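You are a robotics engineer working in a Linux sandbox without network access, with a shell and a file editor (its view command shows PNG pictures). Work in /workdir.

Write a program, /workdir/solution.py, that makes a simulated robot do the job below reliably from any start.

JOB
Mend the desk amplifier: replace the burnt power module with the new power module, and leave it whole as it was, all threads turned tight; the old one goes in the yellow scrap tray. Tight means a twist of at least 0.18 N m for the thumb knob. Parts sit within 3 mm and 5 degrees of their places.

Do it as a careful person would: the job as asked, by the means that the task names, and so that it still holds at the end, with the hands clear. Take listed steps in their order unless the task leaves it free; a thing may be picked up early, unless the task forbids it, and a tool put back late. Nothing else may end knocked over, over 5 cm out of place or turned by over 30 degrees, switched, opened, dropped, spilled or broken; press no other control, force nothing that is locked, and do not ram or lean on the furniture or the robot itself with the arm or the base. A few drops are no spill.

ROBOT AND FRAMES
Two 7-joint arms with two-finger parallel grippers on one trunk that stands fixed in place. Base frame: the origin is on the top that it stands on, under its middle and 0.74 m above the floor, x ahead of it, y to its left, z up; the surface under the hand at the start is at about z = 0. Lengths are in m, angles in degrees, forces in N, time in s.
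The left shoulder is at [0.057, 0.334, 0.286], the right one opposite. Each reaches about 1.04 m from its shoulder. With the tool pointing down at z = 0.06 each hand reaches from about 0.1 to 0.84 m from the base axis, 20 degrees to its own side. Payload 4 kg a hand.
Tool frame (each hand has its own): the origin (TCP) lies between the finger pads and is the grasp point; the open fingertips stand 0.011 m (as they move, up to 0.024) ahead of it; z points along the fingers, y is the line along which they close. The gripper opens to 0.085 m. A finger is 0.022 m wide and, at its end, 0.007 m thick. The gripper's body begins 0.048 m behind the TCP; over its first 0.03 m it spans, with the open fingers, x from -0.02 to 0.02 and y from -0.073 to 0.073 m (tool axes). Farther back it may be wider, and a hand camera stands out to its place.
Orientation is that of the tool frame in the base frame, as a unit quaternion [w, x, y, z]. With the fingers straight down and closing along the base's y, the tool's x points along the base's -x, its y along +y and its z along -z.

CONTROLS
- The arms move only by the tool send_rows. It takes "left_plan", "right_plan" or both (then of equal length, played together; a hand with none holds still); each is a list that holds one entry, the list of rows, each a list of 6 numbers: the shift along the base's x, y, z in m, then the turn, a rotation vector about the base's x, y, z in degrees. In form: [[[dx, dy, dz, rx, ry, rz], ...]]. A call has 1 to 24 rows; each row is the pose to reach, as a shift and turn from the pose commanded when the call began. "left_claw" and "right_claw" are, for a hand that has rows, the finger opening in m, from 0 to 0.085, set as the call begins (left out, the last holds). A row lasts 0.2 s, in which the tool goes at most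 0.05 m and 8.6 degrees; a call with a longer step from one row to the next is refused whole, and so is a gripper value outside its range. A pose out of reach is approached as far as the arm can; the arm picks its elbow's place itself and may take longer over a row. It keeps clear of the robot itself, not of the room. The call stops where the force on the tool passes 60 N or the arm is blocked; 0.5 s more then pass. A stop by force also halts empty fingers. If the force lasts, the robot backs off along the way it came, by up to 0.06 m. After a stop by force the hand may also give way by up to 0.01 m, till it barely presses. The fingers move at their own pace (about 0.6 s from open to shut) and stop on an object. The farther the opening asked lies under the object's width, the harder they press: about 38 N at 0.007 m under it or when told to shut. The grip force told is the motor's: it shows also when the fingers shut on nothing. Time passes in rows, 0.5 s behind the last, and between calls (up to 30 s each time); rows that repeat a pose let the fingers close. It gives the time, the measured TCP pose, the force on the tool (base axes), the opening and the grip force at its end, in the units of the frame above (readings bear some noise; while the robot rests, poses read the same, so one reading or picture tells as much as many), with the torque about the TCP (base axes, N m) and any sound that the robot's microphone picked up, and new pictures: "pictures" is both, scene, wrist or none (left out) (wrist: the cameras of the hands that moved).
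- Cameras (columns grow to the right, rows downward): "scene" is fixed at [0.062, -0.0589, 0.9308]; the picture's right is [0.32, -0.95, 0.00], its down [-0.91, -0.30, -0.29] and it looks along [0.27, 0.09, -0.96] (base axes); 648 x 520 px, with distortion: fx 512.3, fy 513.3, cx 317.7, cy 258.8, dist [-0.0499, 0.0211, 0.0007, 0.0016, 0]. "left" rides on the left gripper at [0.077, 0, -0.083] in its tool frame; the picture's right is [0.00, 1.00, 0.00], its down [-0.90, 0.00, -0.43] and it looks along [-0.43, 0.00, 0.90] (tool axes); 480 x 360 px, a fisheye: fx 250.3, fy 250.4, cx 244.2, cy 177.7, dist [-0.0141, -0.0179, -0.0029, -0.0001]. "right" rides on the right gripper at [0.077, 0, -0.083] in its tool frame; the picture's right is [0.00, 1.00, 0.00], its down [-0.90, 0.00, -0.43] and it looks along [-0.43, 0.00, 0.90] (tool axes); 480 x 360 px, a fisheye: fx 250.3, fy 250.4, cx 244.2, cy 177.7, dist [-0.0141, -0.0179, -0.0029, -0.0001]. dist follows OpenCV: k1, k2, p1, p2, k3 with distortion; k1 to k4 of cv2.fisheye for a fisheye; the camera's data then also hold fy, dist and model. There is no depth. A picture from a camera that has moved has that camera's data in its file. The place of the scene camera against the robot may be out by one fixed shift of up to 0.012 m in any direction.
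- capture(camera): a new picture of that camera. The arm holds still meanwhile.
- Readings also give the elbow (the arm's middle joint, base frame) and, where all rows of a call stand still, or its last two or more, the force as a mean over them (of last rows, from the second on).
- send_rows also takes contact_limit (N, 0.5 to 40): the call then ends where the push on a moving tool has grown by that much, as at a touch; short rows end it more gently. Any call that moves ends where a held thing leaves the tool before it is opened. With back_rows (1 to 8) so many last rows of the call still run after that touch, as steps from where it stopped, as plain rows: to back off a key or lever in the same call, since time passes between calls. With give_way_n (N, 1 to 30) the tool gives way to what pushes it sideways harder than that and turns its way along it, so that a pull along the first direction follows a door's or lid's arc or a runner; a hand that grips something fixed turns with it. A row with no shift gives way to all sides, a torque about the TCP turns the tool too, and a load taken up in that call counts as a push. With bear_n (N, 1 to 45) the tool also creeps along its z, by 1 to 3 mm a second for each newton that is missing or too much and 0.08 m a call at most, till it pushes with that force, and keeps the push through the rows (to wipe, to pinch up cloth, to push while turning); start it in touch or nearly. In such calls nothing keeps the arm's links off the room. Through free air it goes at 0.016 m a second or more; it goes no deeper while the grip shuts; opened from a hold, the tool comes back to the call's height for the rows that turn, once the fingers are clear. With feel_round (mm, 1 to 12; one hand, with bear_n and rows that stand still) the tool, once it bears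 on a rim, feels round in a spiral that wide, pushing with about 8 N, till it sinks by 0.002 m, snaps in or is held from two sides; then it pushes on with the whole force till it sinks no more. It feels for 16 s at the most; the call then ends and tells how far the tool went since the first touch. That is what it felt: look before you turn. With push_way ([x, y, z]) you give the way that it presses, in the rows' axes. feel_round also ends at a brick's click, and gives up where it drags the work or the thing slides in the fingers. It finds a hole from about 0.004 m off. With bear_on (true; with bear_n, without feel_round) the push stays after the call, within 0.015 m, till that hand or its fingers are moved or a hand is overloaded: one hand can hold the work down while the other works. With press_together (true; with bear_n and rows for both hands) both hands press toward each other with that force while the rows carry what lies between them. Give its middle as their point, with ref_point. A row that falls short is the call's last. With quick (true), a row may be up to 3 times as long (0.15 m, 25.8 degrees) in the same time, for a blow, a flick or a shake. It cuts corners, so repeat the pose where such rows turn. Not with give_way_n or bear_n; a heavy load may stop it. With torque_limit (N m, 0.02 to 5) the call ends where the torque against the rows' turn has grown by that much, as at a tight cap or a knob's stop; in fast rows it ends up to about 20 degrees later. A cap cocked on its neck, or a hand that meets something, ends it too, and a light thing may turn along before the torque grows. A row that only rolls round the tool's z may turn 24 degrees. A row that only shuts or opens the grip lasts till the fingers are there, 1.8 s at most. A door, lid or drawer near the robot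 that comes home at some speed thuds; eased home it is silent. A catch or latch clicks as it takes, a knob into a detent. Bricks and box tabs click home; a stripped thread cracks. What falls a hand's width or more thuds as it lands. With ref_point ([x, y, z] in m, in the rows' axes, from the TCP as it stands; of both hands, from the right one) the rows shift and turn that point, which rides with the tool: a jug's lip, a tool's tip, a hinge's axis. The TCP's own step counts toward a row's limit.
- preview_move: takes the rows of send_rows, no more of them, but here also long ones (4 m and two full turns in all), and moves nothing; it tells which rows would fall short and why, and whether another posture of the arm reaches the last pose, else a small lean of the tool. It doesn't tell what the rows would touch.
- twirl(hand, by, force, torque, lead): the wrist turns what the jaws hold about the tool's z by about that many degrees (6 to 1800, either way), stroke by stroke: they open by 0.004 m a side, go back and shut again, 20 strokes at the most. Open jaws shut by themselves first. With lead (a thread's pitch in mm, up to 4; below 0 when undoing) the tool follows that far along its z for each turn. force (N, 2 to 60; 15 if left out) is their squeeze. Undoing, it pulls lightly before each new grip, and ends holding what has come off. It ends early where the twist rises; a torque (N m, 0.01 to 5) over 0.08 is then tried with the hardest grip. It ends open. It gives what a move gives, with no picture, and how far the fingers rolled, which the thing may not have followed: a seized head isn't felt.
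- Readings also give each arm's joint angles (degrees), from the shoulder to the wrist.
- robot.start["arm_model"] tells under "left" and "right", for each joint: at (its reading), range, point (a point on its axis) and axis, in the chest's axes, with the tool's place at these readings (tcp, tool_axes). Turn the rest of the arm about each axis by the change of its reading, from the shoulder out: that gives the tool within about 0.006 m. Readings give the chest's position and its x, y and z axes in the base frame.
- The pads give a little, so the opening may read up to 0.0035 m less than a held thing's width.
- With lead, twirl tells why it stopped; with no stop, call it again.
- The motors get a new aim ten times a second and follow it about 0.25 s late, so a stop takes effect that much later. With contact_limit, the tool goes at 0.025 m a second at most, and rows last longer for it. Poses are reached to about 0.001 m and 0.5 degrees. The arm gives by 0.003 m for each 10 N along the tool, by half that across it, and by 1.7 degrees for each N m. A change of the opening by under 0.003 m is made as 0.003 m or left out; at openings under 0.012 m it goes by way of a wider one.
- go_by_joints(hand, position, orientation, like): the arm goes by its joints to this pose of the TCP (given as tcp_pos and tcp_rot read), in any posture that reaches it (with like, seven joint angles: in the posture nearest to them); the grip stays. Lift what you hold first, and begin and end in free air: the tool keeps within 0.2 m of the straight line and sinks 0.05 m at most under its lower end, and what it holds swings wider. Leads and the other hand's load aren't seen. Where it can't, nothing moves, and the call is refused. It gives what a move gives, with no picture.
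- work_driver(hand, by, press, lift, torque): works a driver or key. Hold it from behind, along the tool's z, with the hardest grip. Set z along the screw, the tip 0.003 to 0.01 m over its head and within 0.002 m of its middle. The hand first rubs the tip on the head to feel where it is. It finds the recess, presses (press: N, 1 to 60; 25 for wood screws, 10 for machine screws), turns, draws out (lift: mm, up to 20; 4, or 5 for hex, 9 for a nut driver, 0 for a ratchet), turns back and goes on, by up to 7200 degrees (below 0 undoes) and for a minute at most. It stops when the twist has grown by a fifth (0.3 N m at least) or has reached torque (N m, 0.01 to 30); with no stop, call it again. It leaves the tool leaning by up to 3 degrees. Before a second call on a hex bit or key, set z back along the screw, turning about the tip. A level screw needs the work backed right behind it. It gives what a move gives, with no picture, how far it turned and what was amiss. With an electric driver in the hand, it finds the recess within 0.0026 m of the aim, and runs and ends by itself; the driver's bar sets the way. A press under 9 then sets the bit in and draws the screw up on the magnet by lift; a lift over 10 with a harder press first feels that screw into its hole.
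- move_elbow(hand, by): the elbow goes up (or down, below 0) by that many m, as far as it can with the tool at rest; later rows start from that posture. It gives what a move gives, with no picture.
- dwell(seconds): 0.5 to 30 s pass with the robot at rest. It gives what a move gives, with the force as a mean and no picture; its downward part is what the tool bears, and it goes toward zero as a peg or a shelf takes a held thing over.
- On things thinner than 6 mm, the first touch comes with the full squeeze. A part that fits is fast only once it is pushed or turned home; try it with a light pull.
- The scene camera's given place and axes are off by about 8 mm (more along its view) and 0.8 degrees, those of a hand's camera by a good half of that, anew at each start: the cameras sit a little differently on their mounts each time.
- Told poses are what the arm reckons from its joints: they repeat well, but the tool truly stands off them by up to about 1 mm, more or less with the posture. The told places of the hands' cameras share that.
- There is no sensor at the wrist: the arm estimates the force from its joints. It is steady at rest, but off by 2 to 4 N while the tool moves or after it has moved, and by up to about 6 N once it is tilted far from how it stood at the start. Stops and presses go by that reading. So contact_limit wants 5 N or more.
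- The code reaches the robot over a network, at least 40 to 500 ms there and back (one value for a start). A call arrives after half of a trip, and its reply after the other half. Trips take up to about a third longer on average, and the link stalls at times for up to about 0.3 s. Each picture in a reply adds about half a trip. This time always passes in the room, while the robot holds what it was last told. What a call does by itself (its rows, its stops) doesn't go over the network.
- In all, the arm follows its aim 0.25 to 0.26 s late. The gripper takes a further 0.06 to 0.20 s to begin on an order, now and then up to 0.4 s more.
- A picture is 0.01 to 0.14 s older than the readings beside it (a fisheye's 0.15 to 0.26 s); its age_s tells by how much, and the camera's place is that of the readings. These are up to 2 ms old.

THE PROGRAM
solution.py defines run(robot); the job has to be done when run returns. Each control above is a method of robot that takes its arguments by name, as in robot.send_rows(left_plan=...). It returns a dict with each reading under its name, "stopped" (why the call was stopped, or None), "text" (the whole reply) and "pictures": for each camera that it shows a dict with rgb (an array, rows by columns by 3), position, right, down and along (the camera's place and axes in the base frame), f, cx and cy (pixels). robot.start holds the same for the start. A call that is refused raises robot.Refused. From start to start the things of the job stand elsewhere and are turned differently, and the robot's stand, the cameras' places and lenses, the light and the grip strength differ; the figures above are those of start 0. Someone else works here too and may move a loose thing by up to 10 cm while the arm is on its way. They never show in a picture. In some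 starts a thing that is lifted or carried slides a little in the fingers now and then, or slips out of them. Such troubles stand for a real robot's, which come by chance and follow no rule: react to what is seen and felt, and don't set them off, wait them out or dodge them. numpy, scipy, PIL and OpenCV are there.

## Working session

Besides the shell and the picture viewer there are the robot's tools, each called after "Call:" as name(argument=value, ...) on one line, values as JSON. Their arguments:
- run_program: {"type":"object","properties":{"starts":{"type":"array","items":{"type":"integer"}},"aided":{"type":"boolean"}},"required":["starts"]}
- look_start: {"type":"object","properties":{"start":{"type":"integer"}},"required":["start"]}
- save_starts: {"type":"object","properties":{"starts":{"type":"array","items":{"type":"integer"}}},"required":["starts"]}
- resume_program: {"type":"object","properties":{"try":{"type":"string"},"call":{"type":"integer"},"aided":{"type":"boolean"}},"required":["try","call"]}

Start 0 reads:
clock: 0.0
left_tcp_pos: [0.4756, 0.2633, 0.3001]
left_tcp_rot: [0.0, 0.0, 1.0, 0.0]
left_force: [0.0, 0.0, 0.0]
left_ft_torque: [0.0, 0.0, 0.0]
left_gripper_width: 0.0853
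left_gripper_force: 0.0
left_joint angles: [-35.6, 34.4, -75.9, 87.2, 33.4, 84.4, 138.8]
left_elbow: [0.2429, 0.4739, 0.6362]
right_tcp_pos: [0.437, -0.1419, 0.2762]
right_tcp_rot: [0.0, -0.001, 1.0, 0.0]
right_force: [0.0, 0.0, 0.0]
right_ft_torque: [0.0, 0.0, 0.0]
right_gripper_width: 0.0853
right_gripper_force: 0.1
right_joint angles: [0.2, 21.2, -36.7, 90.9, 13.1, 72.3, 141.0]
right_elbow: [0.2081, -0.3362, 0.68]
chest position: [-0.0, 0.0003, 0.2858]
chest axes: [[1.0, 0.0, 0.0], [0.0, 1.0, 0.0], [0.0, 0.0, 1.0]]
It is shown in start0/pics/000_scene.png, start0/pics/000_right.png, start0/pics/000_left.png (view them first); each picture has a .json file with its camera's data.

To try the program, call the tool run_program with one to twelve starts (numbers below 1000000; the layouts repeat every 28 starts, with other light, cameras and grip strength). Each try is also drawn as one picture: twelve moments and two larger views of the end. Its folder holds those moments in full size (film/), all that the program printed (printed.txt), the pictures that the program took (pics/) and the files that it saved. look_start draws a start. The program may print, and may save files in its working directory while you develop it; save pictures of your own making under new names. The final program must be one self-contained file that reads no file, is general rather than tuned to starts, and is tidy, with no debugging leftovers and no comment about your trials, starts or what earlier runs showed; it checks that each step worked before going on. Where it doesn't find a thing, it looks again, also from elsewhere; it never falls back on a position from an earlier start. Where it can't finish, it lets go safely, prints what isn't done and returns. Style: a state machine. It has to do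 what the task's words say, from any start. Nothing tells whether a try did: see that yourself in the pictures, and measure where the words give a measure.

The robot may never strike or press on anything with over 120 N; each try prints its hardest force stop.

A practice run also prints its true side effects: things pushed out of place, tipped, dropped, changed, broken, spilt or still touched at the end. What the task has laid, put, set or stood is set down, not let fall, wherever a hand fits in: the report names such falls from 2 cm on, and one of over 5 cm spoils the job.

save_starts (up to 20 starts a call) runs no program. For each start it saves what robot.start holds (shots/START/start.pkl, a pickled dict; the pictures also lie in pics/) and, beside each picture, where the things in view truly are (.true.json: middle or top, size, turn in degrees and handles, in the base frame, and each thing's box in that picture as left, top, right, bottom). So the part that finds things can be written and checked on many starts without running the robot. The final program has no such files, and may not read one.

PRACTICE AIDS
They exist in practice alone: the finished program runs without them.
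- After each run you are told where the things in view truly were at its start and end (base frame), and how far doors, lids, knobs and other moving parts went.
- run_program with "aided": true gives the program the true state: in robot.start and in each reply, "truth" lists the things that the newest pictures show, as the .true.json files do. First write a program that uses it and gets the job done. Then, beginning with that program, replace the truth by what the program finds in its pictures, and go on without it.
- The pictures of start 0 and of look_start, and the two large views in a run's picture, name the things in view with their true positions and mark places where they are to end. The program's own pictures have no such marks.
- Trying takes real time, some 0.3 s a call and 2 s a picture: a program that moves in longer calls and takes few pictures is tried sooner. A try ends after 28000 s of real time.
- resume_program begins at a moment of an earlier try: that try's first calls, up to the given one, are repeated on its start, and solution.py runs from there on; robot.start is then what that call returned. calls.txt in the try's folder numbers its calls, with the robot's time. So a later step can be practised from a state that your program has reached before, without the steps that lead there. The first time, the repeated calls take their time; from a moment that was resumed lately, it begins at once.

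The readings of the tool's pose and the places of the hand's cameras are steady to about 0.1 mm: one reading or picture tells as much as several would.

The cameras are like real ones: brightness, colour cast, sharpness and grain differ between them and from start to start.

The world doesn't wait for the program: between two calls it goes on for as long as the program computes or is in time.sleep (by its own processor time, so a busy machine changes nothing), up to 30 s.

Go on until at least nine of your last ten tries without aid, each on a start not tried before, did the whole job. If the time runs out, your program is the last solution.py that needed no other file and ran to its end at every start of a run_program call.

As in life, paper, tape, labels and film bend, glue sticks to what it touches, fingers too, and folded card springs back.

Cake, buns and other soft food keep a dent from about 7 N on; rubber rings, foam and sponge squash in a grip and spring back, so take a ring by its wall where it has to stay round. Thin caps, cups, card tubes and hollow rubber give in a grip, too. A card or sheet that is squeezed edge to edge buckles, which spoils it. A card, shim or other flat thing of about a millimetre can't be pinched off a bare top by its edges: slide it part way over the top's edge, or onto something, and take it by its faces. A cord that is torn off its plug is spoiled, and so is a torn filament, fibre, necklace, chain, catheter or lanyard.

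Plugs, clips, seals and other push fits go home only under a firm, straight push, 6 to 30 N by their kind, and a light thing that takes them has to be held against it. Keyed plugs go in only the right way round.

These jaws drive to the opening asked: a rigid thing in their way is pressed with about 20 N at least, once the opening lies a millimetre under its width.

```bash
cd /workdir; ls -laR . | head -50; cat start0/pics/*.json; nproc; free -g; python3 -V; pip list 2>/dev/null | head -80
```

```text
.:
total 16
drwxr-xr-x  4 agent agent 4096 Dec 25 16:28 .
drwxr-xr-x 22 root  root  4096 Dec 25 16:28 ..
drwxr-xr-x  2 agent agent 4096 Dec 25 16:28 pics
drwxr-xr-x  3 agent agent 4096 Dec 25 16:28 start0

./pics:
total 8
drwxr-xr-x 2 agent agent 4096 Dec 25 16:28 .
drwxr-xr-x 4 agent agent 4096 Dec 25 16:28 ..

./start0:
total 12
drwxr-xr-x 3 agent agent 4096 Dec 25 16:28 .
drwxr-xr-x 4 agent agent 4096 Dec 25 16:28 ..
drwxr-xr-x 2 agent agent 4096 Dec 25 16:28 pics

./start0/pics:
total 1016
drwxr-xr-x 2 agent agent   4096 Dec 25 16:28 .
drwxr-xr-x 3 agent agent   4096 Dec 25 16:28 ..
-rw-r--r-- 1 agent agent    275 Jan  1  1970 000_left.json
-rw-r--r-- 1 agent agent 282049 Jan  1  1970 000_left.png
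-rw-r--r-- 1 agent agent    276 Jan  1  1970 000_right.json
-rw-r--r-- 1 agent agent 212156 Jan  1  1970 000_right.png
-rw-r--r-- 1 agent agent    275 Jan  1  1970 000_scene.json
-rw-r--r-- 1 agent agent 522233 Jan  1  1970 000_scene.png
{"position": [0.3991, 0.2642, 0.3823], "right": [-0.0006, 1.0, -0.0009], "down": [0.9019, 0.001, 0.4319], "along": [0.4319, -0.0006, -0.9019], "f": 250.3, "cx": 244.2, "cy": 177.7, "fy": 250.4, "dist": [-0.0141, -0.0179, -0.0029, -0.0001], "model": "fisheye", "age_s": 0.222}{"position": [0.3599, -0.1417, 0.3595], "right": [-0.0023, 1.0, -0.0007], "down": [0.9023, 0.0024, 0.4311], "along": [0.4311, 0.0004, -0.9023], "f": 250.3, "cx": 244.2, "cy": 177.7, "fy": 250.4, "dist": [-0.0141, -0.0179, -0.0029, -0.0001], "model": "fisheye", "age_s": 0.202}{"position": [0.062, -0.0589, 0.9308], "right": [0.317, -0.9484, 0.0], "down": [-0.9087, -0.3037, -0.2863], "along": [0.2716, 0.0908, -0.9581], "f": 512.3, "cx": 317.7, "cy": 258.8, "fy": 513.3, "dist": [-0.0499, 0.0211, 0.0007, 0.0016, 0], "model": "radial", "age_s": 0.083}2
               total        used        free      shared  buff/cache   available
Mem:               3           0           3           0           0           3
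Swap:              0           0           0
Python 3.13.15
```

View /workdir/start0/pics/000_scene.png

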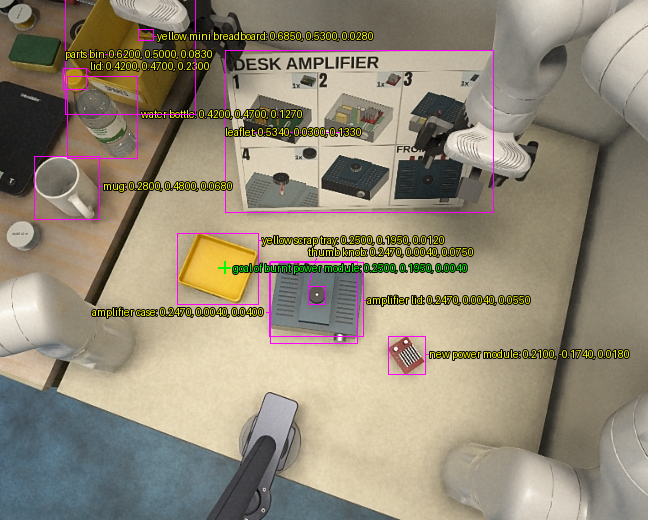

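View /workdir/start0/pics/000_right.png

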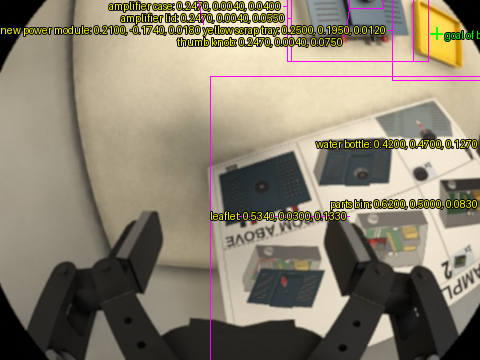

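View /workdir/start0/pics/000_left.png

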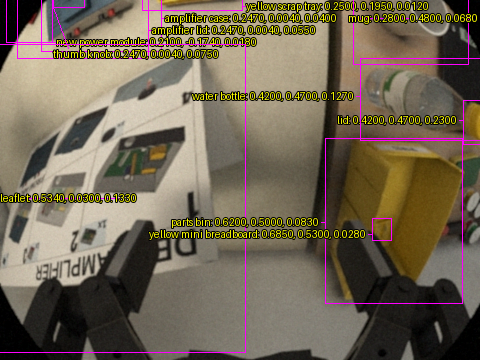

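Call:
save_starts(starts=[0,1,2,3,4,5,6,7,8,9,10,11,12,13])

```text
shots/0: start.pkl, pics/000_scene.true.json, pics/000_right.true.json, pics/000_left.true.json
shots/1: start.pkl, pics/000_scene.true.json, pics/000_right.true.json, pics/000_left.true.json
shots/2: start.pkl, pics/000_scene.true.json, pics/000_right.true.json, pics/000_left.true.json
shots/3: start.pkl, pics/000_scene.true.json, pics/000_right.true.json, pics/000_left.true.json
shots/4: start.pkl, pics/000_scene.true.json, pics/000_right.true.json, pics/000_left.true.json
shots/5: start.pkl, pics/000_scene.true.json, pics/000_right.true.json, pics/000_left.true.json
shots/6: start.pkl, pics/000_scene.true.json, pics/000_right.true.json, pics/000_left.true.json
shots/7: start.pkl, pics/000_scene.true.json, pics/000_right.true.json, pics/000_left.true.json
shots/8: start.pkl, pics/000_scene.true.json, pics/000_right.true.json, pics/000_left.true.json
shots/9: start.pkl, pics/000_scene.true.json, pics/000_right.true.json, pics/000_left.true.json
shots/10: start.pkl, pics/000_scene.true.json, pics/000_right.true.json, pics/000_left.true.json
shots/11: start.pkl, pics/000_scene.true.json, pics/000_right.true.json, pics/000_left.true.json
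shots/12: start.pkl, pics/000_scene.true.json, pics/000_right.true.json, pics/000_left.true.json
shots/13: start.pkl, pics/000_scene.true.json, pics/000_right.true.json, pics/000_left.true.json
```

```bash
cd /workdir; ls -R shots | head -40; python3 -c "
import numpy, scipy, cv2, PIL; print(numpy.__version__, scipy.__version__, cv2.__version__, PIL.__version__)"; python3 -c "import matplotlib; print(matplotlib.__version__)"
```

```text
shots:
0
1
10
11
12
13
2
3
4
5
6
7
8
9

shots/0:
pics
start.pkl

shots/0/pics:
000_left.json
000_left.png
000_left.true.json
000_right.json
000_right.png
000_right.true.json
000_scene.json
000_scene.png
000_scene.true.json

shots/1:
pics
start.pkl

shots/1/pics:
000_left.json
000_left.png
000_left.true.json
000_right.json
2.3.5 1.16.1 4.12.0 12.3.0Traceback (most recent call last):
  File "<string>", line 1, in <module>
    import matplotlib; print(matplotlib.__version__)
    ^^^^^^^^^^^^^^^^^
ModuleNotFoundError: No module named 'matplotlib'
```

Call:
save_starts(starts=[14,15,16,17,18,19,20,21,22,23,24,25,26,27])

```text
shots/14: start.pkl, pics/000_scene.true.json, pics/000_right.true.json, pics/000_left.true.json
shots/15: start.pkl, pics/000_scene.true.json, pics/000_right.true.json, pics/000_left.true.json
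shots/16: start.pkl, pics/000_scene.true.json, pics/000_right.true.json, pics/000_left.true.json
shots/17: start.pkl, pics/000_scene.true.json, pics/000_right.true.json, pics/000_left.true.json
shots/18: start.pkl, pics/000_scene.true.json, pics/000_right.true.json, pics/000_left.true.json
shots/19: start.pkl, pics/000_scene.true.json, pics/000_right.true.json, pics/000_left.true.json
shots/20: start.pkl, pics/000_scene.true.json, pics/000_right.true.json, pics/000_left.true.json
shots/21: start.pkl, pics/000_scene.true.json, pics/000_right.true.json, pics/000_left.true.json
shots/22: start.pkl, pics/000_scene.true.json, pics/000_right.true.json, pics/000_left.true.json
shots/23: start.pkl, pics/000_scene.true.json, pics/000_right.true.json, pics/000_left.true.json
shots/24: start.pkl, pics/000_scene.true.json, pics/000_right.true.json, pics/000_left.true.json
shots/25: start.pkl, pics/000_scene.true.json, pics/000_right.true.json, pics/000_left.true.json
shots/26: start.pkl, pics/000_scene.true.json, pics/000_right.true.json, pics/000_left.true.json
shots/27: start.pkl, pics/000_scene.true.json, pics/000_right.true.json, pics/000_left.true.json
```

```bash
cd /workdir; cat shots/0/pics/000_scene.true.json; python3 -c "
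import pickle
d=pickle.load(open('shots/0/start.pkl','rb'))
for k,v in d.items():
    if k=='pictures':
        for c,p in v.items(): print(c,{a:(b if a!='rgb' else b.shape) for a,b in p.items()})
    else: print(k,':',v)
"
```

```text
{"time_s": 0.0, "things": [{"name": "amplifier case", "centre": [0.247, 0.004, 0.04], "size": [0.15, 0.133, 0.08], "yaw": -78.0, "tilt": 0, "foot_top_z": [0.0, 0.08], "box": [270, 261, 357, 343]}, {"name": "amplifier lid", "centre": [0.247, 0.004, 0.055], "size": [0.15, 0.11, 0.026], "yaw": -78.0, "tilt": 0, "foot_top_z": [0.042, 0.068], "box": [269, 262, 363, 336]}, {"name": "new power module", "centre": [0.21, -0.174, 0.018], "size": [0.042, 0.054, 0.035], "yaw": -38.0, "tilt": 0, "foot_top_z": [0.0, 0.035], "box": [388, 336, 425, 374]}, {"name": "thumb knob", "centre": [0.247, 0.004, 0.075], "size": [0.028, 0.028, 0.014], "yaw": -78.0, "tilt": 0, "foot_top_z": [0.068, 0.082], "box": [308, 286, 325, 304]}, {"name": "scrap tray", "top": [0.25, 0.195, 0.004], "size": [0.114, 0.094], "yaw": -90.0}, {"name": "lid", "centre": [0.42, 0.47, 0.23], "size": [0.032, 0.032, 0.013], "yaw": -70.0, "tilt": 0, "foot_top_z": [0.224, 0.237], "box": [63, 68, 86, 89]}, {"name": "leaflet", "centre": [0.534, 0.03, 0.133], "size": [0.42, 0.193, 0.265], "yaw": -70.0, "tilt": 0, "foot_top_z": [0.0, 0.265], "box": [225, 50, 493, 212]}, {"name": "water bottle", "centre": [0.42, 0.47, 0.127], "size": [0.064, 0.064, 0.213], "yaw": -70.0, "tilt": 0, "foot_top_z": [0.02, 0.233], "box": [67, 76, 137, 158]}, {"name": "parts bin", "centre": [0.62, 0.5, 0.083], "size": [0.15, 0.235, 0.125], "yaw": -90.0, "tilt": 0, "foot_top_z": [0.02, 0.145], "handles": [[0.506, 0.5, 0.085]], "box": [65, -11, 195, 114]}, {"name": "yellow scrap tray", "centre": [0.25, 0.195, 0.012], "size":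 [0.12, 0.1, 0.024], "yaw": -90.0, "tilt": 0, "foot_top_z": [0.0, 0.024], "box": [177, 233, 258, 304]}, {"name": "mug", "centre": [0.28, 0.48, 0.068], "size": [0.116, 0.078, 0.095], "yaw": -120.0, "tilt": 0, "foot_top_z": [0.02, 0.115], "handles": [[0.253, 0.434, 0.076]], "box": [34, 156, 99, 219]}, {"name": "yellow mini breadboard", "centre": [0.685, 0.53, 0.028], "size": [0.035, 0.046, 0.008], "yaw": -78.0, "tilt": 0, "foot_top_z": [0.024, 0.033], "box": [138, 29, 153, 40]}]}stopped : None
text : clock: 0.0
left_tcp_pos: [0.4756, 0.2633, 0.3001]
left_tcp_rot: [0.0, 0.0, 1.0, 0.0]
left_force: [0.0, 0.0, 0.0]
left_ft_torque: [0.0, 0.0, 0.0]
left_gripper_width: 0.0853
left_gripper_force: 0.0
left_joint angles: [-35.6, 34.4, -75.9, 87.2, 33.4, 84.4, 138.8]
left_elbow: [0.2429, 0.4739, 0.6362]
right_tcp_pos: [0.437, -0.1419, 0.2762]
right_tcp_rot: [0.0, -0.001, 1.0, 0.0]
right_force: [0.0, 0.0, 0.0]
right_ft_torque: [0.0, 0.0, 0.0]
right_gripper_width: 0.0853
right_gripper_force: 0.1
right_joint angles: [0.2, 21.2, -36.7, 90.9, 13.1, 72.3, 141.0]
right_elbow: [0.2081, -0.3362, 0.68]
chest position: [-0.0, 0.0003, 0.2858]
chest axes: [[1.0, 0.0, 0.0], [0.0, 1.0, 0.0], [0.0, 0.0, 1.0]]
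clock : 0.0
left_tcp_pos : [0.4756, 0.2633, 0.3001]
left_tcp_rot : [0.0, 0.0, 1.0, 0.0]
left_force : [0.0, 0.0, 0.0]
left_ft_torque : [0.0, 0.0, 0.0]
left_gripper_width : 0.0853
left_gripper_force : 0.0
left_joint angles : [-35.6, 34.4, -75.9, 87.2, 33.4, 84.4, 138.8]
left_elbow : [0.2429, 0.4739, 0.6362]
right_tcp_pos : [0.437, -0.1419, 0.2762]
right_tcp_rot : [0.0, -0.001, 1.0, 0.0]
right_force : [0.0, 0.0, 0.0]
right_ft_torque : [0.0, 0.0, 0.0]
right_gripper_width : 0.0853
right_gripper_force : 0.1
right_joint angles : [0.2, 21.2, -36.7, 90.9, 13.1, 72.3, 141.0]
right_elbow : [0.2081, -0.3362, 0.68]
chest position : [-0.0, 0.0003, 0.2858]
chest axes : [[1.0, 0.0, 0.0], [0.0, 1.0, 0.0], [0.0, 0.0, 1.0]]
scene {'position': array([ 0.062 , -0.0589,  0.9308]), 'right': array([ 0.317 , -0.9484,  0.    ]), 'down': array([-0.9087, -0.3037, -0.2863]), 'along': array([ 0.2716,  0.0908, -0.9581]), 'f': 512.3, 'cx': 317.7, 'cy': 258.8, 'fy': 513.3, 'dist': array([-0.0499,  0.0211,  0.0007,  0.0016,  0.    ]), 'model': 'radial', 'age_s': 0.083, 'rgb': (520, 648, 3)}
right {'position': array([ 0.3599, -0.1417,  0.3595]), 'right': array([-2.3e-03,  1.0e+00, -7.0e-04]), 'down': array([0.9023, 0.0024, 0.4311]), 'along': array([ 4.311e-01,  4.000e-04, -9.023e-01]), 'f': 250.3, 'cx': 244.2, 'cy': 177.7, 'fy': 250.4, 'dist': array([-0.0141, -0.0179, -0.0029, -0.0001]), 'model': 'fisheye', 'age_s': 0.202, 'rgb': (360, 480, 3)}
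left {'position': array([0.3991, 0.2642, 0.3823]), 'right': array([-6.e-04,  1.e+00, -9.e-04]), 'down': array([0.9019, 0.001 , 0.4319]), 'along': array([ 4.319e-01, -6.000e-04, -9.019e-01]), 'f': 250.3, 'cx': 244.2, 'cy': 177.7, 'fy': 250.4, 'dist': array([-0.0141, -0.0179, -0.0029, -0.0001]), 'model': 'fisheye', 'age_s': 0.222, 'rgb': (360, 480, 3)}
arm_model : {'left': {'at': [-35.58, 34.41, -75.92, 87.18, 33.43, 84.41, 138.84], 'range': [[-175.0, 175.0], [-126.0, 126.0], [-175.0, 175.0], [2.0, 145.0], [-175.0, 175.0], [-117.0, 117.0], [-175.0, 175.0]], 'point': [[0.06, 0.33, -0.1283], [0.0569, 0.3344, 0.0], [0.1498, 0.4087, 0.1736], [0.2433, 0.4737, 0.3507], [0.3962, 0.3329, 0.334], [0.4755, 0.2634, 0.3238], [0.4755, 0.2632, 0.1563]], 'axis': [[0.0, 0.0, -1.0], [-0.5819, 0.8133, 0.0], [0.4595, 0.3288, 0.825], [0.5093, 0.6635, -0.5481], [0.7493, -0.6551, -0.0967], [0.6582, 0.7529, 0.0002], [0.0006, -0.0002, -1.0]], 'slides': [False, False, False, False, False, False, False], 'tcp': [0.4756, 0.2632, 0.0143], 'tool_axes': [[-1.0, -0.0001, -0.0006], [-0.0001, 1.0, -0.0002], [0.0006, -0.0002, -1.0]]}, 'right': {'at': [0.22, 21.16, -36.72, 90.85, 13.08, 72.35, 141.03], 'range': [[-175.0, 175.0], [-126.0, 126.0], [-175.0, 175.0], [2.0, 145.0], [-175.0, 175.0], [-117.0, 117.0], [-175.0, 175.0]], 'point': [[0.06, -0.33, -0.1283], [0.06, -0.3354, 0.0], [0.136, -0.3415, 0.1962], [0.2084, -0.3361, 0.3938], [0.359, -0.2058, 0.332], [0.4372, -0.142, 0.2998], [0.4371, -0.1418, 0.1324]], 'axis': [[0.0, 0.0, 1.0], [-0.0039, 1.0, 0.0], [-0.361, -0.0014, -0.9326], [-0.5607, 0.7994, 0.2159], [-0.7397, -0.6007, 0.3032], [-0.6304, 0.7763, 0.0001], [0.0001, -0.0001, 1.0]], 'slides': [False, False, False, False, False, False, False], 'tcp': [0.4371, -0.1418, -0.0097], 'tool_axes': [[-1.0, -0.0019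, 0.0001], [-0.0019, 1.0, 0.0001], [-0.0001, 0.0001, -1.0]]}}
```

```bash
cd /workdir; mkdir -p tmp; cat > tools_montage.py <<'E'
import pickle, numpy as np, cv2, json
ims=[]
for s in range(28):
    d=pickle.load(open(f'shots/{s}/start.pkl','rb'))
    im=d['pictures']['scene']['rgb'][:,:,::-1].copy()
    cv2.putText(im,str(s),(10,40),0,1.2,(0,0,255),2)
    ims.append(im)
    t=json.load(open(f'shots/{s}/pics/000_scene.true.json'))['things']
    print(s, 'L',d['left_tcp_pos'],'R',d['right_tcp_pos'], 'cam', d['pictures']['scene']['position'], d['chest position'])
    for x in t:
        if x['name'] in('amplifier case','amplifier lid','new power module','thumb knob','yellow scrap tray','leaflet','burnt power module'):
            print('    ',x['name'],x.get('centre'),x['size'],x['yaw'])
    print('     other:',[(x['name'],x.get('centre')) for x in t if x['name'] not in('amplifier case','amplifier lid','new power module','thumb knob','yellow scrap tray','leaflet','scrap tray')])
for k in range(0,28,6):
    g=ims[k:k+6]
    while len(g)<6: g.append(np.zeros_like(ims[0]))
    cv2.imwrite(f'tmp/m{k}.png',np.vstack([np.hstack(g[:3]),np.hstack(g[3:])]))
E
python3 tools_montage.py
```

```text
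0 L [0.4756, 0.2633, 0.3001] R [0.437, -0.1419, 0.2762] cam [ 0.062  -0.0589  0.9308] [-0.0, 0.0003, 0.2858]
     amplifier case [0.247, 0.004, 0.04] [0.15, 0.133, 0.08] -78.0
     amplifier lid [0.247, 0.004, 0.055] [0.15, 0.11, 0.026] -78.0
     new power module [0.21, -0.174, 0.018] [0.042, 0.054, 0.035] -38.0
     thumb knob [0.247, 0.004, 0.075] [0.028, 0.028, 0.014] -78.0
     leaflet [0.534, 0.03, 0.133] [0.42, 0.193, 0.265] -70.0
     yellow scrap tray [0.25, 0.195, 0.012] [0.12, 0.1, 0.024] -90.0
     other: [('lid', [0.42, 0.47, 0.23]), ('water bottle', [0.42, 0.47, 0.127]), ('parts bin', [0.62, 0.5, 0.083]), ('mug', [0.28, 0.48, 0.068]), ('yellow mini breadboard', [0.685, 0.53, 0.028])]
1 L [0.4418, 0.1273, 0.3067] R [0.5454, -0.3244, 0.2818] cam [-0.0943  0.0044  0.7802] [0.0001, -0.0001, 0.2856]
     amplifier case [0.222, -0.041, 0.04] [0.15, 0.133, 0.08] -159.0
     amplifier lid [0.222, -0.041, 0.055] [0.15, 0.11, 0.026] -159.0
     new power module [0.235, -0.315, 0.018] [0.042, 0.054, 0.035] -95.0
     thumb knob [0.222, -0.042, 0.075] [0.028, 0.028, 0.014] -159.0
     leaflet [0.463, -0.091, 0.133] [0.42, 0.193, 0.265] -86.0
     yellow scrap tray [0.25, 0.195, 0.012] [0.12, 0.1, 0.024] -90.0
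     other: [('lid', [0.42, 0.47, 0.23]), ('water bottle', [0.42, 0.47, 0.127])]
2 L [0.451, 0.0895, 0.2589] R [0.3992, -0.2275, 0.3413] cam [-0.064   0.034   0.9101] [-0.0001, -0.0002, 0.2856]
     amplifier case [0.207, -0.037, 0.04] [0.15, 0.133, 0.08] -9.0
     amplifier lid [0.207, -0.036, 0.055] [0.15, 0.11, 0.026] -9.0
     new power module [0.066, -0.22, 0.018] [0.042, 0.054, 0.035] 94.0
     thumb knob [0.207, -0.036, 0.075] [0.028, 0.028, 0.014] -9.0
     leaflet [0.463, -0.02, 0.133] [0.42, 0.193, 0.265] -98.0
     yellow scrap tray [0.25, 0.195, 0.012] [0.12, 0.1, 0.024] -90.0
     other: [('lid', [0.42, 0.47, 0.23]), ('water bottle', [0.42, 0.47, 0.127])]
3 L [0.428, 0.1683, 0.3629] R [0.4304, -0.1625, 0.3358] cam [-0.0807 -0.1072  0.9005] [0.0001, -0.0001, 0.2856]
     amplifier case [0.198, -0.006, 0.04] [0.15, 0.133, 0.08] -67.0
     amplifier lid [0.199, -0.006, 0.055] [0.15, 0.11, 0.026] -67.0
     new power module [0.039, -0.147, 0.018] [0.042, 0.054, 0.035] -159.0
     thumb knob [0.199, -0.006, 0.075] [0.028, 0.028, 0.014] -67.0
     leaflet [0.466, -0.036, 0.133] [0.42, 0.193, 0.265] -75.0
     yellow scrap tray [0.2, 0.195, 0.012] [0.12, 0.1, 0.024] -90.0
     other: [('lid', [0.37, 0.47, 0.23]), ('water bottle', [0.37, 0.47, 0.127])]
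4 L [0.4589, 0.0275, 0.3653] R [0.4361, -0.3241, 0.3161] cam [-0.4705  0.8039  0.617 ] [-0.0, 0.0001, 0.2856]
     amplifier case [0.22, -0.094, 0.04] [0.15, 0.133, 0.08] -57.0
     amplifier lid [0.221, -0.093, 0.055] [0.15, 0.11, 0.026] -57.0
     new power module [0.076, -0.2, 0.018] [0.042, 0.054, 0.035] 151.0
     thumb knob [0.221, -0.093, 0.075] [0.028, 0.028, 0.014] -57.0
     leaflet [0.439, -0.07, 0.133] [0.42, 0.193, 0.265] -89.0
     yellow scrap tray [0.25, 0.195, 0.012] [0.12, 0.1, 0.024] -90.0
     other: []
5 L [0.4031, 0.2219, 0.341] R [0.4334, -0.1545, 0.3461] cam [-0.0175 -0.2112  0.8962] [0.0, -0.0002, 0.2857]
     amplifier case [0.19, 0.019, 0.04] [0.15, 0.133, 0.08] -104.0
     amplifier lid [0.19, 0.019, 0.055] [0.15, 0.11, 0.026] -104.0
     new power module [0.219, -0.153, 0.018] [0.042, 0.054, 0.035] -98.0
     thumb knob [0.19, 0.019, 0.075] [0.028, 0.028, 0.014] -104.0
     leaflet [0.468, -0.036, 0.133] [0.42, 0.193, 0.265] -75.0
     yellow scrap tray [0.25, 0.195, 0.012] [0.12, 0.1, 0.024] -90.0
     other: [('lid', [0.42, 0.47, 0.23]), ('water bottle', [0.42, 0.47, 0.127]), ('mug', [0.28, 0.48, 0.068])]
6 L [0.3896, 0.2464, 0.3401] R [0.4383, -0.1411, 0.2766] cam [-0.0553 -0.3085  0.7849] [0.0002, 0.0, 0.2857]
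     amplifier case [0.215, 0.023, 0.04] [0.15, 0.133, 0.08] -91.0
     amplifier lid [0.215, 0.023, 0.055] [0.15, 0.11, 0.026] -91.0
     new power module [0.121, -0.137, 0.018] [0.042, 0.054, 0.035] -89.0
     thumb knob [0.215, 0.023, 0.075] [0.028, 0.028, 0.014] -91.0
     leaflet [0.466, 0.087, 0.133] [0.42, 0.193, 0.265] -84.0
     yellow scrap tray [0.25, 0.195, 0.012] [0.12, 0.1, 0.024] -90.0
     other: [('lid', [0.42, 0.47, 0.23]), ('water bottle', [0.42, 0.47, 0.127]), ('mug', [0.28, 0.48, 0.068]), ('parts bin', [0.62, 0.5, 0.083])]
7 L [0.3199, 0.3303, 0.2907] R [0.3755, 0.0111, 0.2718] cam [ 0.7815 -0.4049  1.0117] [-0.0, 0.0, 0.2857]
     amplifier case [0.193, 0.08, 0.04] [0.15, 0.133, 0.08] 80.0
     amplifier lid [0.192, 0.08, 0.055] [0.15, 0.11, 0.026] 80.0
     new power module [0.221, 0.289, 0.018] [0.042, 0.054, 0.035] 118.0
     thumb knob [0.192, 0.08, 0.075] [0.028, 0.028, 0.014] 80.0
     other: []
8 L [0.424, 0.1772, 0.2886] R [0.4396, -0.1348, 0.3353] cam [-0.3331 -0.1959  0.6853] [0.0, 0.0, 0.2859]
     amplifier case [0.203, 0.017, 0.04] [0.15, 0.133, 0.08] -117.0
     amplifier lid [0.203, 0.017, 0.055] [0.15, 0.11, 0.026] -117.0
     new power module [0.247, -0.168, 0.018] [0.042, 0.054, 0.035] 34.0
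     thumb knob [0.203, 0.017, 0.075] [0.028, 0.028, 0.014] -117.0
     leaflet [0.494, 0.071, 0.133] [0.42, 0.193, 0.265] -111.0
     yellow scrap tray [0.25, 0.195, 0.012] [0.12, 0.1, 0.024] -90.0
     other: [('lid', [0.42, 0.47, 0.23]), ('water bottle', [0.42, 0.47, 0.127]), ('mug', [0.28, 0.48, 0.068]), ('parts bin', [0.62, 0.5, 0.083])]
9 L [0.4077, 0.2143, 0.3165] R [0.4454, -0.1138, 0.3211] cam [-0.36    0.4902  1.0112] [-0.0, -0.0, 0.2858]
     amplifier case [0.258, 0.008, 0.04] [0.15, 0.133, 0.08] -117.0
     amplifier lid [0.259, 0.008, 0.055] [0.15, 0.11, 0.026] -117.0
     new power module [0.093, -0.063, 0.018] [0.042, 0.054, 0.035] -165.0
     thumb knob [0.259, 0.008, 0.075] [0.028, 0.028, 0.014] -117.0
     leaflet [0.502, 0.102, 0.133] [0.42, 0.193, 0.265] -82.0
     yellow scrap tray [0.25, 0.195, 0.012] [0.12, 0.1, 0.024] -90.0
     other: [('lid', [0.42, 0.47, 0.23]), ('water bottle', [0.42, 0.47, 0.127]), ('mug', [0.28, 0.48, 0.068]), ('parts bin', [0.62, 0.5, 0.083])]
10 L [0.4024, 0.2217, 0.3604] R [0.4183, -0.1918, 0.2998] cam [-0.0651 -0.063   0.9035] [-0.0001, 0.0001, 0.2856]
     amplifier case [0.206, 0.01, 0.04] [0.15, 0.133, 0.08] -126.0
     amplifier lid [0.207, 0.01, 0.055] [0.15, 0.11, 0.026] -126.0
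     new power module [0.182, -0.135, 0.018] [0.042, 0.054, 0.035] 80.0
     thumb knob [0.207, 0.01, 0.075] [0.028, 0.028, 0.014] -126.0
     leaflet [0.472, 0.041, 0.133] [0.42, 0.193, 0.265] -82.0
     yellow scrap tray [0.25, 0.195, 0.012] [0.12, 0.1, 0.024] -90.0
     other: [('lid', [0.42, 0.47, 0.23]), ('water bottle', [0.42, 0.47, 0.127]), ('mug', [0.28, 0.48, 0.068])]
11 L [0.4619, 0.2874, 0.3299] R [0.4483, -0.1005, 0.2873] cam [-0.0717  0.5169  0.7785] [0.0, -0.0, 0.2858]
     amplifier case [0.202, 0.028, 0.04] [0.15, 0.133, 0.08] -96.0
     amplifier lid [0.203, 0.028, 0.055] [0.15, 0.11, 0.026] -96.0
     new power module [0.23, -0.137, 0.018] [0.042, 0.054, 0.035] 130.0
     thumb knob [0.203, 0.028, 0.075] [0.028, 0.028, 0.014] -96.0
     leaflet [0.503, -0.052, 0.133] [0.42, 0.193, 0.265] -87.0
     yellow scrap tray [0.25, 0.195, 0.012] [0.12, 0.1, 0.024] -90.0
     other: [('lid', [0.42, 0.47, 0.23]), ('water bottle', [0.42, 0.47, 0.127]), ('mug', [0.28, 0.48, 0.068]), ('parts bin', [0.62, 0.5, 0.083]), ('yellow mini breadboard', [0.685, 0.53, 0.028])]
12 L [0.4459, 0.1106, 0.261] R [0.4148, -0.1986, 0.3651] cam [-0.2234 -0.3199  0.7604] [0.0001, 0.0001, 0.2858]
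     amplifier case [0.178, -0.03, 0.04] [0.15, 0.133, 0.08] -131.0
     amplifier lid [0.178, -0.031, 0.055] [0.15, 0.11, 0.026] -131.0
     new power module [0.099, -0.184, 0.018] [0.042, 0.054, 0.035] -55.0
     thumb knob [0.178, -0.031, 0.075] [0.028, 0.028, 0.014] -131.0
     leaflet [0.442, -0.134, 0.133] [0.42, 0.193, 0.265] -103.0
     yellow scrap tray [0.25, 0.195, 0.012] [0.12, 0.1, 0.024] -90.0
     other: [('lid', [0.42, 0.47, 0.23]), ('water bottle', [0.42, 0.47, 0.127])]
13 L [0.4425, 0.1249, 0.3146] R [0.4766, -0.2607, 0.2743] cam [ 0.0132 -0.1709  0.9201] [0.0, -0.0002, 0.2858]
     amplifier case [0.237, -0.029, 0.04] [0.15, 0.133, 0.08] -123.0
     amplifier lid [0.237, -0.029, 0.055] [0.15, 0.11, 0.026] -123.0
     new power module [0.178, -0.257, 0.018] [0.042, 0.054, 0.035] -136.0
     thumb knob [0.237, -0.029, 0.075] [0.028, 0.028, 0.014] -123.0
     leaflet [0.528, 0.029, 0.133] [0.42, 0.193, 0.265] -79.0
     yellow scrap tray [0.25, 0.195, 0.012] [0.12, 0.1, 0.024] -90.0
     other: [('lid', [0.42, 0.47, 0.23]), ('water bottle', [0.42, 0.47, 0.127])]
14 L [0.4196, 0.1873, 0.3613] R [0.4362, -0.1449, 0.2796] cam [-0.0617 -0.0324  0.9327] [0.0001, 0.0001, 0.286]
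     amplifier case [0.181, 0.006, 0.04] [0.15, 0.133, 0.08] -80.0
     amplifier lid [0.181, 0.006, 0.055] [0.15, 0.11, 0.026] -80.0
     new power module [0.11, -0.228, 0.018] [0.042, 0.054, 0.035] 68.0
     thumb knob [0.181, 0.006, 0.075] [0.028, 0.028, 0.014] -80.0
     leaflet [0.444, -0.107, 0.133] [0.42, 0.193, 0.265] -76.0
     yellow scrap tray [0.25, 0.195, 0.012] [0.12, 0.1, 0.024] -90.0
     other: [('lid', [0.42, 0.47, 0.23]), ('water bottle', [0.42, 0.47, 0.127]), ('mug', [0.28, 0.48, 0.068])]
15 L [0.4351, 0.1496, 0.3133] R [0.4116, -0.2053, 0.2826] cam [ 0.0047 -0.1145  0.896 ] [0.0001, 0.0001, 0.2858]
     amplifier case [0.222, -0.077, 0.04] [0.15, 0.133, 0.08] -95.0
     amplifier lid [0.222, -0.077, 0.055] [0.15, 0.11, 0.026] -95.0
     new power module [0.116, 0.108, 0.018] [0.042, 0.054, 0.035] -44.0
     thumb knob [0.222, -0.077, 0.075] [0.028, 0.028, 0.014] -95.0
     leaflet [0.479, 0.11, 0.133] [0.42, 0.193, 0.265] -80.0
     yellow scrap tray [0.25, 0.195, 0.012] [0.12, 0.1, 0.024] -90.0
     other: [('lid', [0.42, 0.47, 0.23]), ('water bottle', [0.42, 0.47, 0.127]), ('mug', [0.28, 0.48, 0.068])]
16 L [0.4521, 0.0823, 0.2617] R [0.485, -0.3241, 0.3214] cam [-0.0667 -0.0816  0.9975] [0.0001, -0.0001, 0.2857]
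     amplifier case [0.171, -0.026, 0.04] [0.15, 0.133, 0.08] -46.0
     amplifier lid [0.172, -0.026, 0.055] [0.15, 0.11, 0.026] -46.0
     new power module [0.255, -0.238, 0.018] [0.042, 0.054, 0.035] 133.0
     thumb knob [0.172, -0.026, 0.075] [0.028, 0.028, 0.014] -46.0
     leaflet [0.487, 0.007, 0.133] [0.42, 0.193, 0.265] -89.0
     yellow scrap tray [0.25, 0.195, 0.012] [0.12, 0.1, 0.024] -90.0
     other: [('lid', [0.42, 0.47, 0.23]), ('water bottle', [0.42, 0.47, 0.127])]
17 L [0.4279, 0.1688, 0.2913] R [0.394, -0.2372, 0.3583] cam [-0.3237  1.0113  1.1801] [-0.0, 0.0, 0.2857]
     amplifier case [0.22, -0.009, 0.04] [0.15, 0.133, 0.08] -60.0
     amplifier lid [0.221, -0.009, 0.055] [0.15, 0.11, 0.026] -60.0
     new power module [0.168, -0.254, 0.018] [0.042, 0.054, 0.035] -102.0
     thumb knob [0.221, -0.009, 0.075] [0.028, 0.028, 0.014] -60.0
     leaflet [0.467, 0.006, 0.133] [0.42, 0.193, 0.265] -100.0
     yellow scrap tray [0.25, 0.195, 0.012] [0.12, 0.1, 0.024] -90.0
     other: [('lid', [0.42, 0.47, 0.23]), ('water bottle', [0.42, 0.47, 0.127]), ('mug', [0.28, 0.48, 0.068]), ('parts bin', [0.62, 0.5, 0.083])]
18 L [0.3824, 0.2555, 0.3442] R [0.4421, -0.1274, 0.2691] cam [-0.1126 -0.3081  0.7801] [-0.0, 0.0001, 0.2858]
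     amplifier case [0.216, 0.021, 0.04] [0.15, 0.133, 0.08] -98.0
     amplifier lid [0.216, 0.021, 0.055] [0.15, 0.11, 0.026] -98.0
     new power module [0.068, -0.145, 0.018] [0.042, 0.054, 0.035] 84.0
     thumb knob [0.216, 0.021, 0.075] [0.028, 0.028, 0.014] -98.0
     leaflet [0.53, 0.06, 0.133] [0.42, 0.193, 0.265] -105.0
     yellow scrap tray [0.25, 0.195, 0.012] [0.12, 0.1, 0.024] -90.0
     other: [('lid', [0.42, 0.47, 0.23]), ('water bottle', [0.42, 0.47, 0.127]), ('mug', [0.28, 0.48, 0.068]), ('parts bin', [0.62, 0.5, 0.083])]
19 L [0.4504, 0.0928, 0.2704] R [0.3528, -0.2959, 0.3577] cam [-0.0227  0.4477  0.7609] [-0.0, -0.0001, 0.2857]
     amplifier case [0.196, -0.045, 0.04] [0.15, 0.133, 0.08] -51.0
     amplifier lid [0.196, -0.045, 0.055] [0.15, 0.11, 0.026] -51.0
     new power module [0.18, -0.282, 0.018] [0.042, 0.054, 0.035] 55.0
     thumb knob [0.196, -0.045, 0.075] [0.028, 0.028, 0.014] -51.0
     leaflet [0.439, -0.127, 0.133] [0.42, 0.193, 0.265] -99.0
     yellow scrap tray [0.25, 0.195, 0.012] [0.12, 0.1, 0.024] -90.0
     other: [('water bottle', [0.42, 0.47, 0.127])]
20 L [0.4322, 0.1561, 0.3527] R [0.3711, -0.2708, 0.3324] cam [ 0.5261 -0.2935  1.2592] [-0.0001, -0.0, 0.2859]
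     amplifier case [0.168, -0.03, 0.04] [0.15, 0.133, 0.08] 86.0
     amplifier lid [0.167, -0.03, 0.055] [0.15, 0.11, 0.026] 86.0
     new power module [0.041, 0.19, 0.018] [0.042, 0.054, 0.035] -111.0
     thumb knob [0.167, -0.03, 0.075] [0.028, 0.028, 0.014] 86.0
     other: []
21 L [0.4499, 0.0921, 0.2764] R [0.419, -0.3471, 0.3281] cam [0.4246 0.0439 0.9309] [0.0002, 0.0001, 0.2859]
     amplifier case [0.215, -0.047, 0.04] [0.15, 0.133, 0.08] 77.0
     amplifier lid [0.214, -0.046, 0.055] [0.15, 0.11, 0.026] 77.0
     new power module [-0.002, 0.095, 0.018] [0.042, 0.054, 0.035] 103.0
     thumb knob [0.214, -0.046, 0.075] [0.028, 0.028, 0.014] 77.0
     other: []
22 L [0.5182, 0.3531, 0.2794] R [0.4527, -0.0789, 0.3299] cam [0.5006 0.1962 1.3705] [-0.0, 0.0001, 0.2858]
     amplifier case [0.22, 0.071, 0.04] [0.15, 0.133, 0.08] 60.0
     amplifier lid [0.22, 0.072, 0.055] [0.15, 0.11, 0.026] 60.0
     new power module [0.071, 0.129, 0.018] [0.042, 0.054, 0.035] -2.0
     thumb knob [0.22, 0.072, 0.075] [0.028, 0.028, 0.014] 60.0
     other: []
23 L [0.4287, 0.1643, 0.2942] R [0.3993, -0.2281, 0.3293] cam [-0.0931 -0.2956  1.2117] [-0.0, 0.0001, 0.2858]
     amplifier case [0.247, -0.012, 0.04] [0.15, 0.133, 0.08] -121.0
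     amplifier lid [0.247, -0.012, 0.055] [0.15, 0.11, 0.026] -121.0
     new power module [0.171, -0.163, 0.018] [0.042, 0.054, 0.035] 96.0
     thumb knob [0.247, -0.012, 0.075] [0.028, 0.028, 0.014] -121.0
     leaflet [0.501, -0.003, 0.133] [0.42, 0.193, 0.265] -90.0
     yellow scrap tray [0.25, 0.195, 0.012] [0.12, 0.1, 0.024] -90.0
     other: [('lid', [0.42, 0.47, 0.23]), ('water bottle', [0.42, 0.47, 0.127]), ('mug', [0.28, 0.48, 0.068])]
24 L [0.4401, 0.1346, 0.3402] R [0.4015, -0.2244, 0.2945] cam [-1.2286  2.0245  0.9473] [-0.0001, 0.0001, 0.2859]
     amplifier case [0.245, -0.055, 0.04] [0.15, 0.133, 0.08] -102.0
     amplifier lid [0.246, -0.055, 0.055] [0.15, 0.11, 0.026] -102.0
     new power module [0.331, -0.239, 0.018] [0.042, 0.054, 0.035] 7.0
     thumb knob [0.246, -0.055, 0.075] [0.028, 0.028, 0.014] -102.0
     leaflet [0.523, 0.017, 0.133] [0.42, 0.193, 0.265] -84.0
     yellow scrap tray [0.25, 0.195, 0.012] [0.12, 0.1, 0.024] -90.0
     other: [('lid', [0.42, 0.47, 0.23]), ('water bottle', [0.42, 0.47, 0.127])]
25 L [0.3632, 0.0971, 0.3577] R [0.4754, -0.263, 0.2593] cam [-0.0369 -0.1398  0.9192] [-0.0001, 0.0001, 0.2857]
     amplifier case [0.193, -0.02, 0.04] [0.15, 0.133, 0.08] -68.0
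     amplifier lid [0.194, -0.02, 0.055] [0.15, 0.11, 0.026] -68.0
     new power module [0.17, -0.311, 0.018] [0.042, 0.054, 0.035] -96.0
     thumb knob [0.194, -0.02, 0.075] [0.028, 0.028, 0.014] -68.0
     leaflet [0.471, 0.006, 0.133] [0.42, 0.193, 0.265] -75.0
     yellow scrap tray [0.25, 0.195, 0.012] [0.12, 0.1, 0.024] -90.0
     other: [('lid', [0.42, 0.47, 0.23])]
26 L [0.4317, 0.1589, 0.3308] R [0.4067, -0.2145, 0.2805] cam [-0.1371 -0.3183  0.82  ] [0.0002, 0.0, 0.2857]
     amplifier case [0.155, -0.023, 0.04] [0.15, 0.133, 0.08] -13.0
     amplifier lid [0.155, -0.022, 0.055] [0.15, 0.11, 0.026] -13.0
     new power module [0.039, -0.164, 0.018] [0.042, 0.054, 0.035] 167.0
     thumb knob [0.155, -0.022, 0.075] [0.028, 0.028, 0.014] -13.0
     leaflet [0.43, 0.011, 0.133] [0.42, 0.193, 0.265] -87.0
     yellow scrap tray [0.25, 0.195, 0.012] [0.12, 0.1, 0.024] -90.0
     other: [('lid', [0.42, 0.47, 0.23]), ('water bottle', [0.42, 0.47, 0.127])]
27 L [0.4299, 0.1642, 0.283] R [0.4273, -0.1692, 0.2865] cam [-0.4294  0.5873  1.3921] [0.0001, 0.0, 0.2859]
     amplifier case [0.233, -0.016, 0.04] [0.15, 0.133, 0.08] -122.0
     amplifier lid [0.234, -0.016, 0.055] [0.15, 0.11, 0.026] -122.0
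     new power module [0.23, -0.202, 0.018] [0.042, 0.054, 0.035] 170.0
     thumb knob [0.234, -0.016, 0.075] [0.028, 0.028, 0.014] -122.0
     leaflet [0.494, 0.017, 0.133] [0.42, 0.193, 0.265] -81.0
     yellow scrap tray [0.25, 0.195, 0.012] [0.12, 0.1, 0.024] -90.0
     other: [('lid', [0.42, 0.47, 0.23]), ('water bottle', [0.42, 0.47, 0.127]), ('mug', [0.28, 0.48, 0.068]), ('parts bin', [0.62, 0.5, 0.083])]
```

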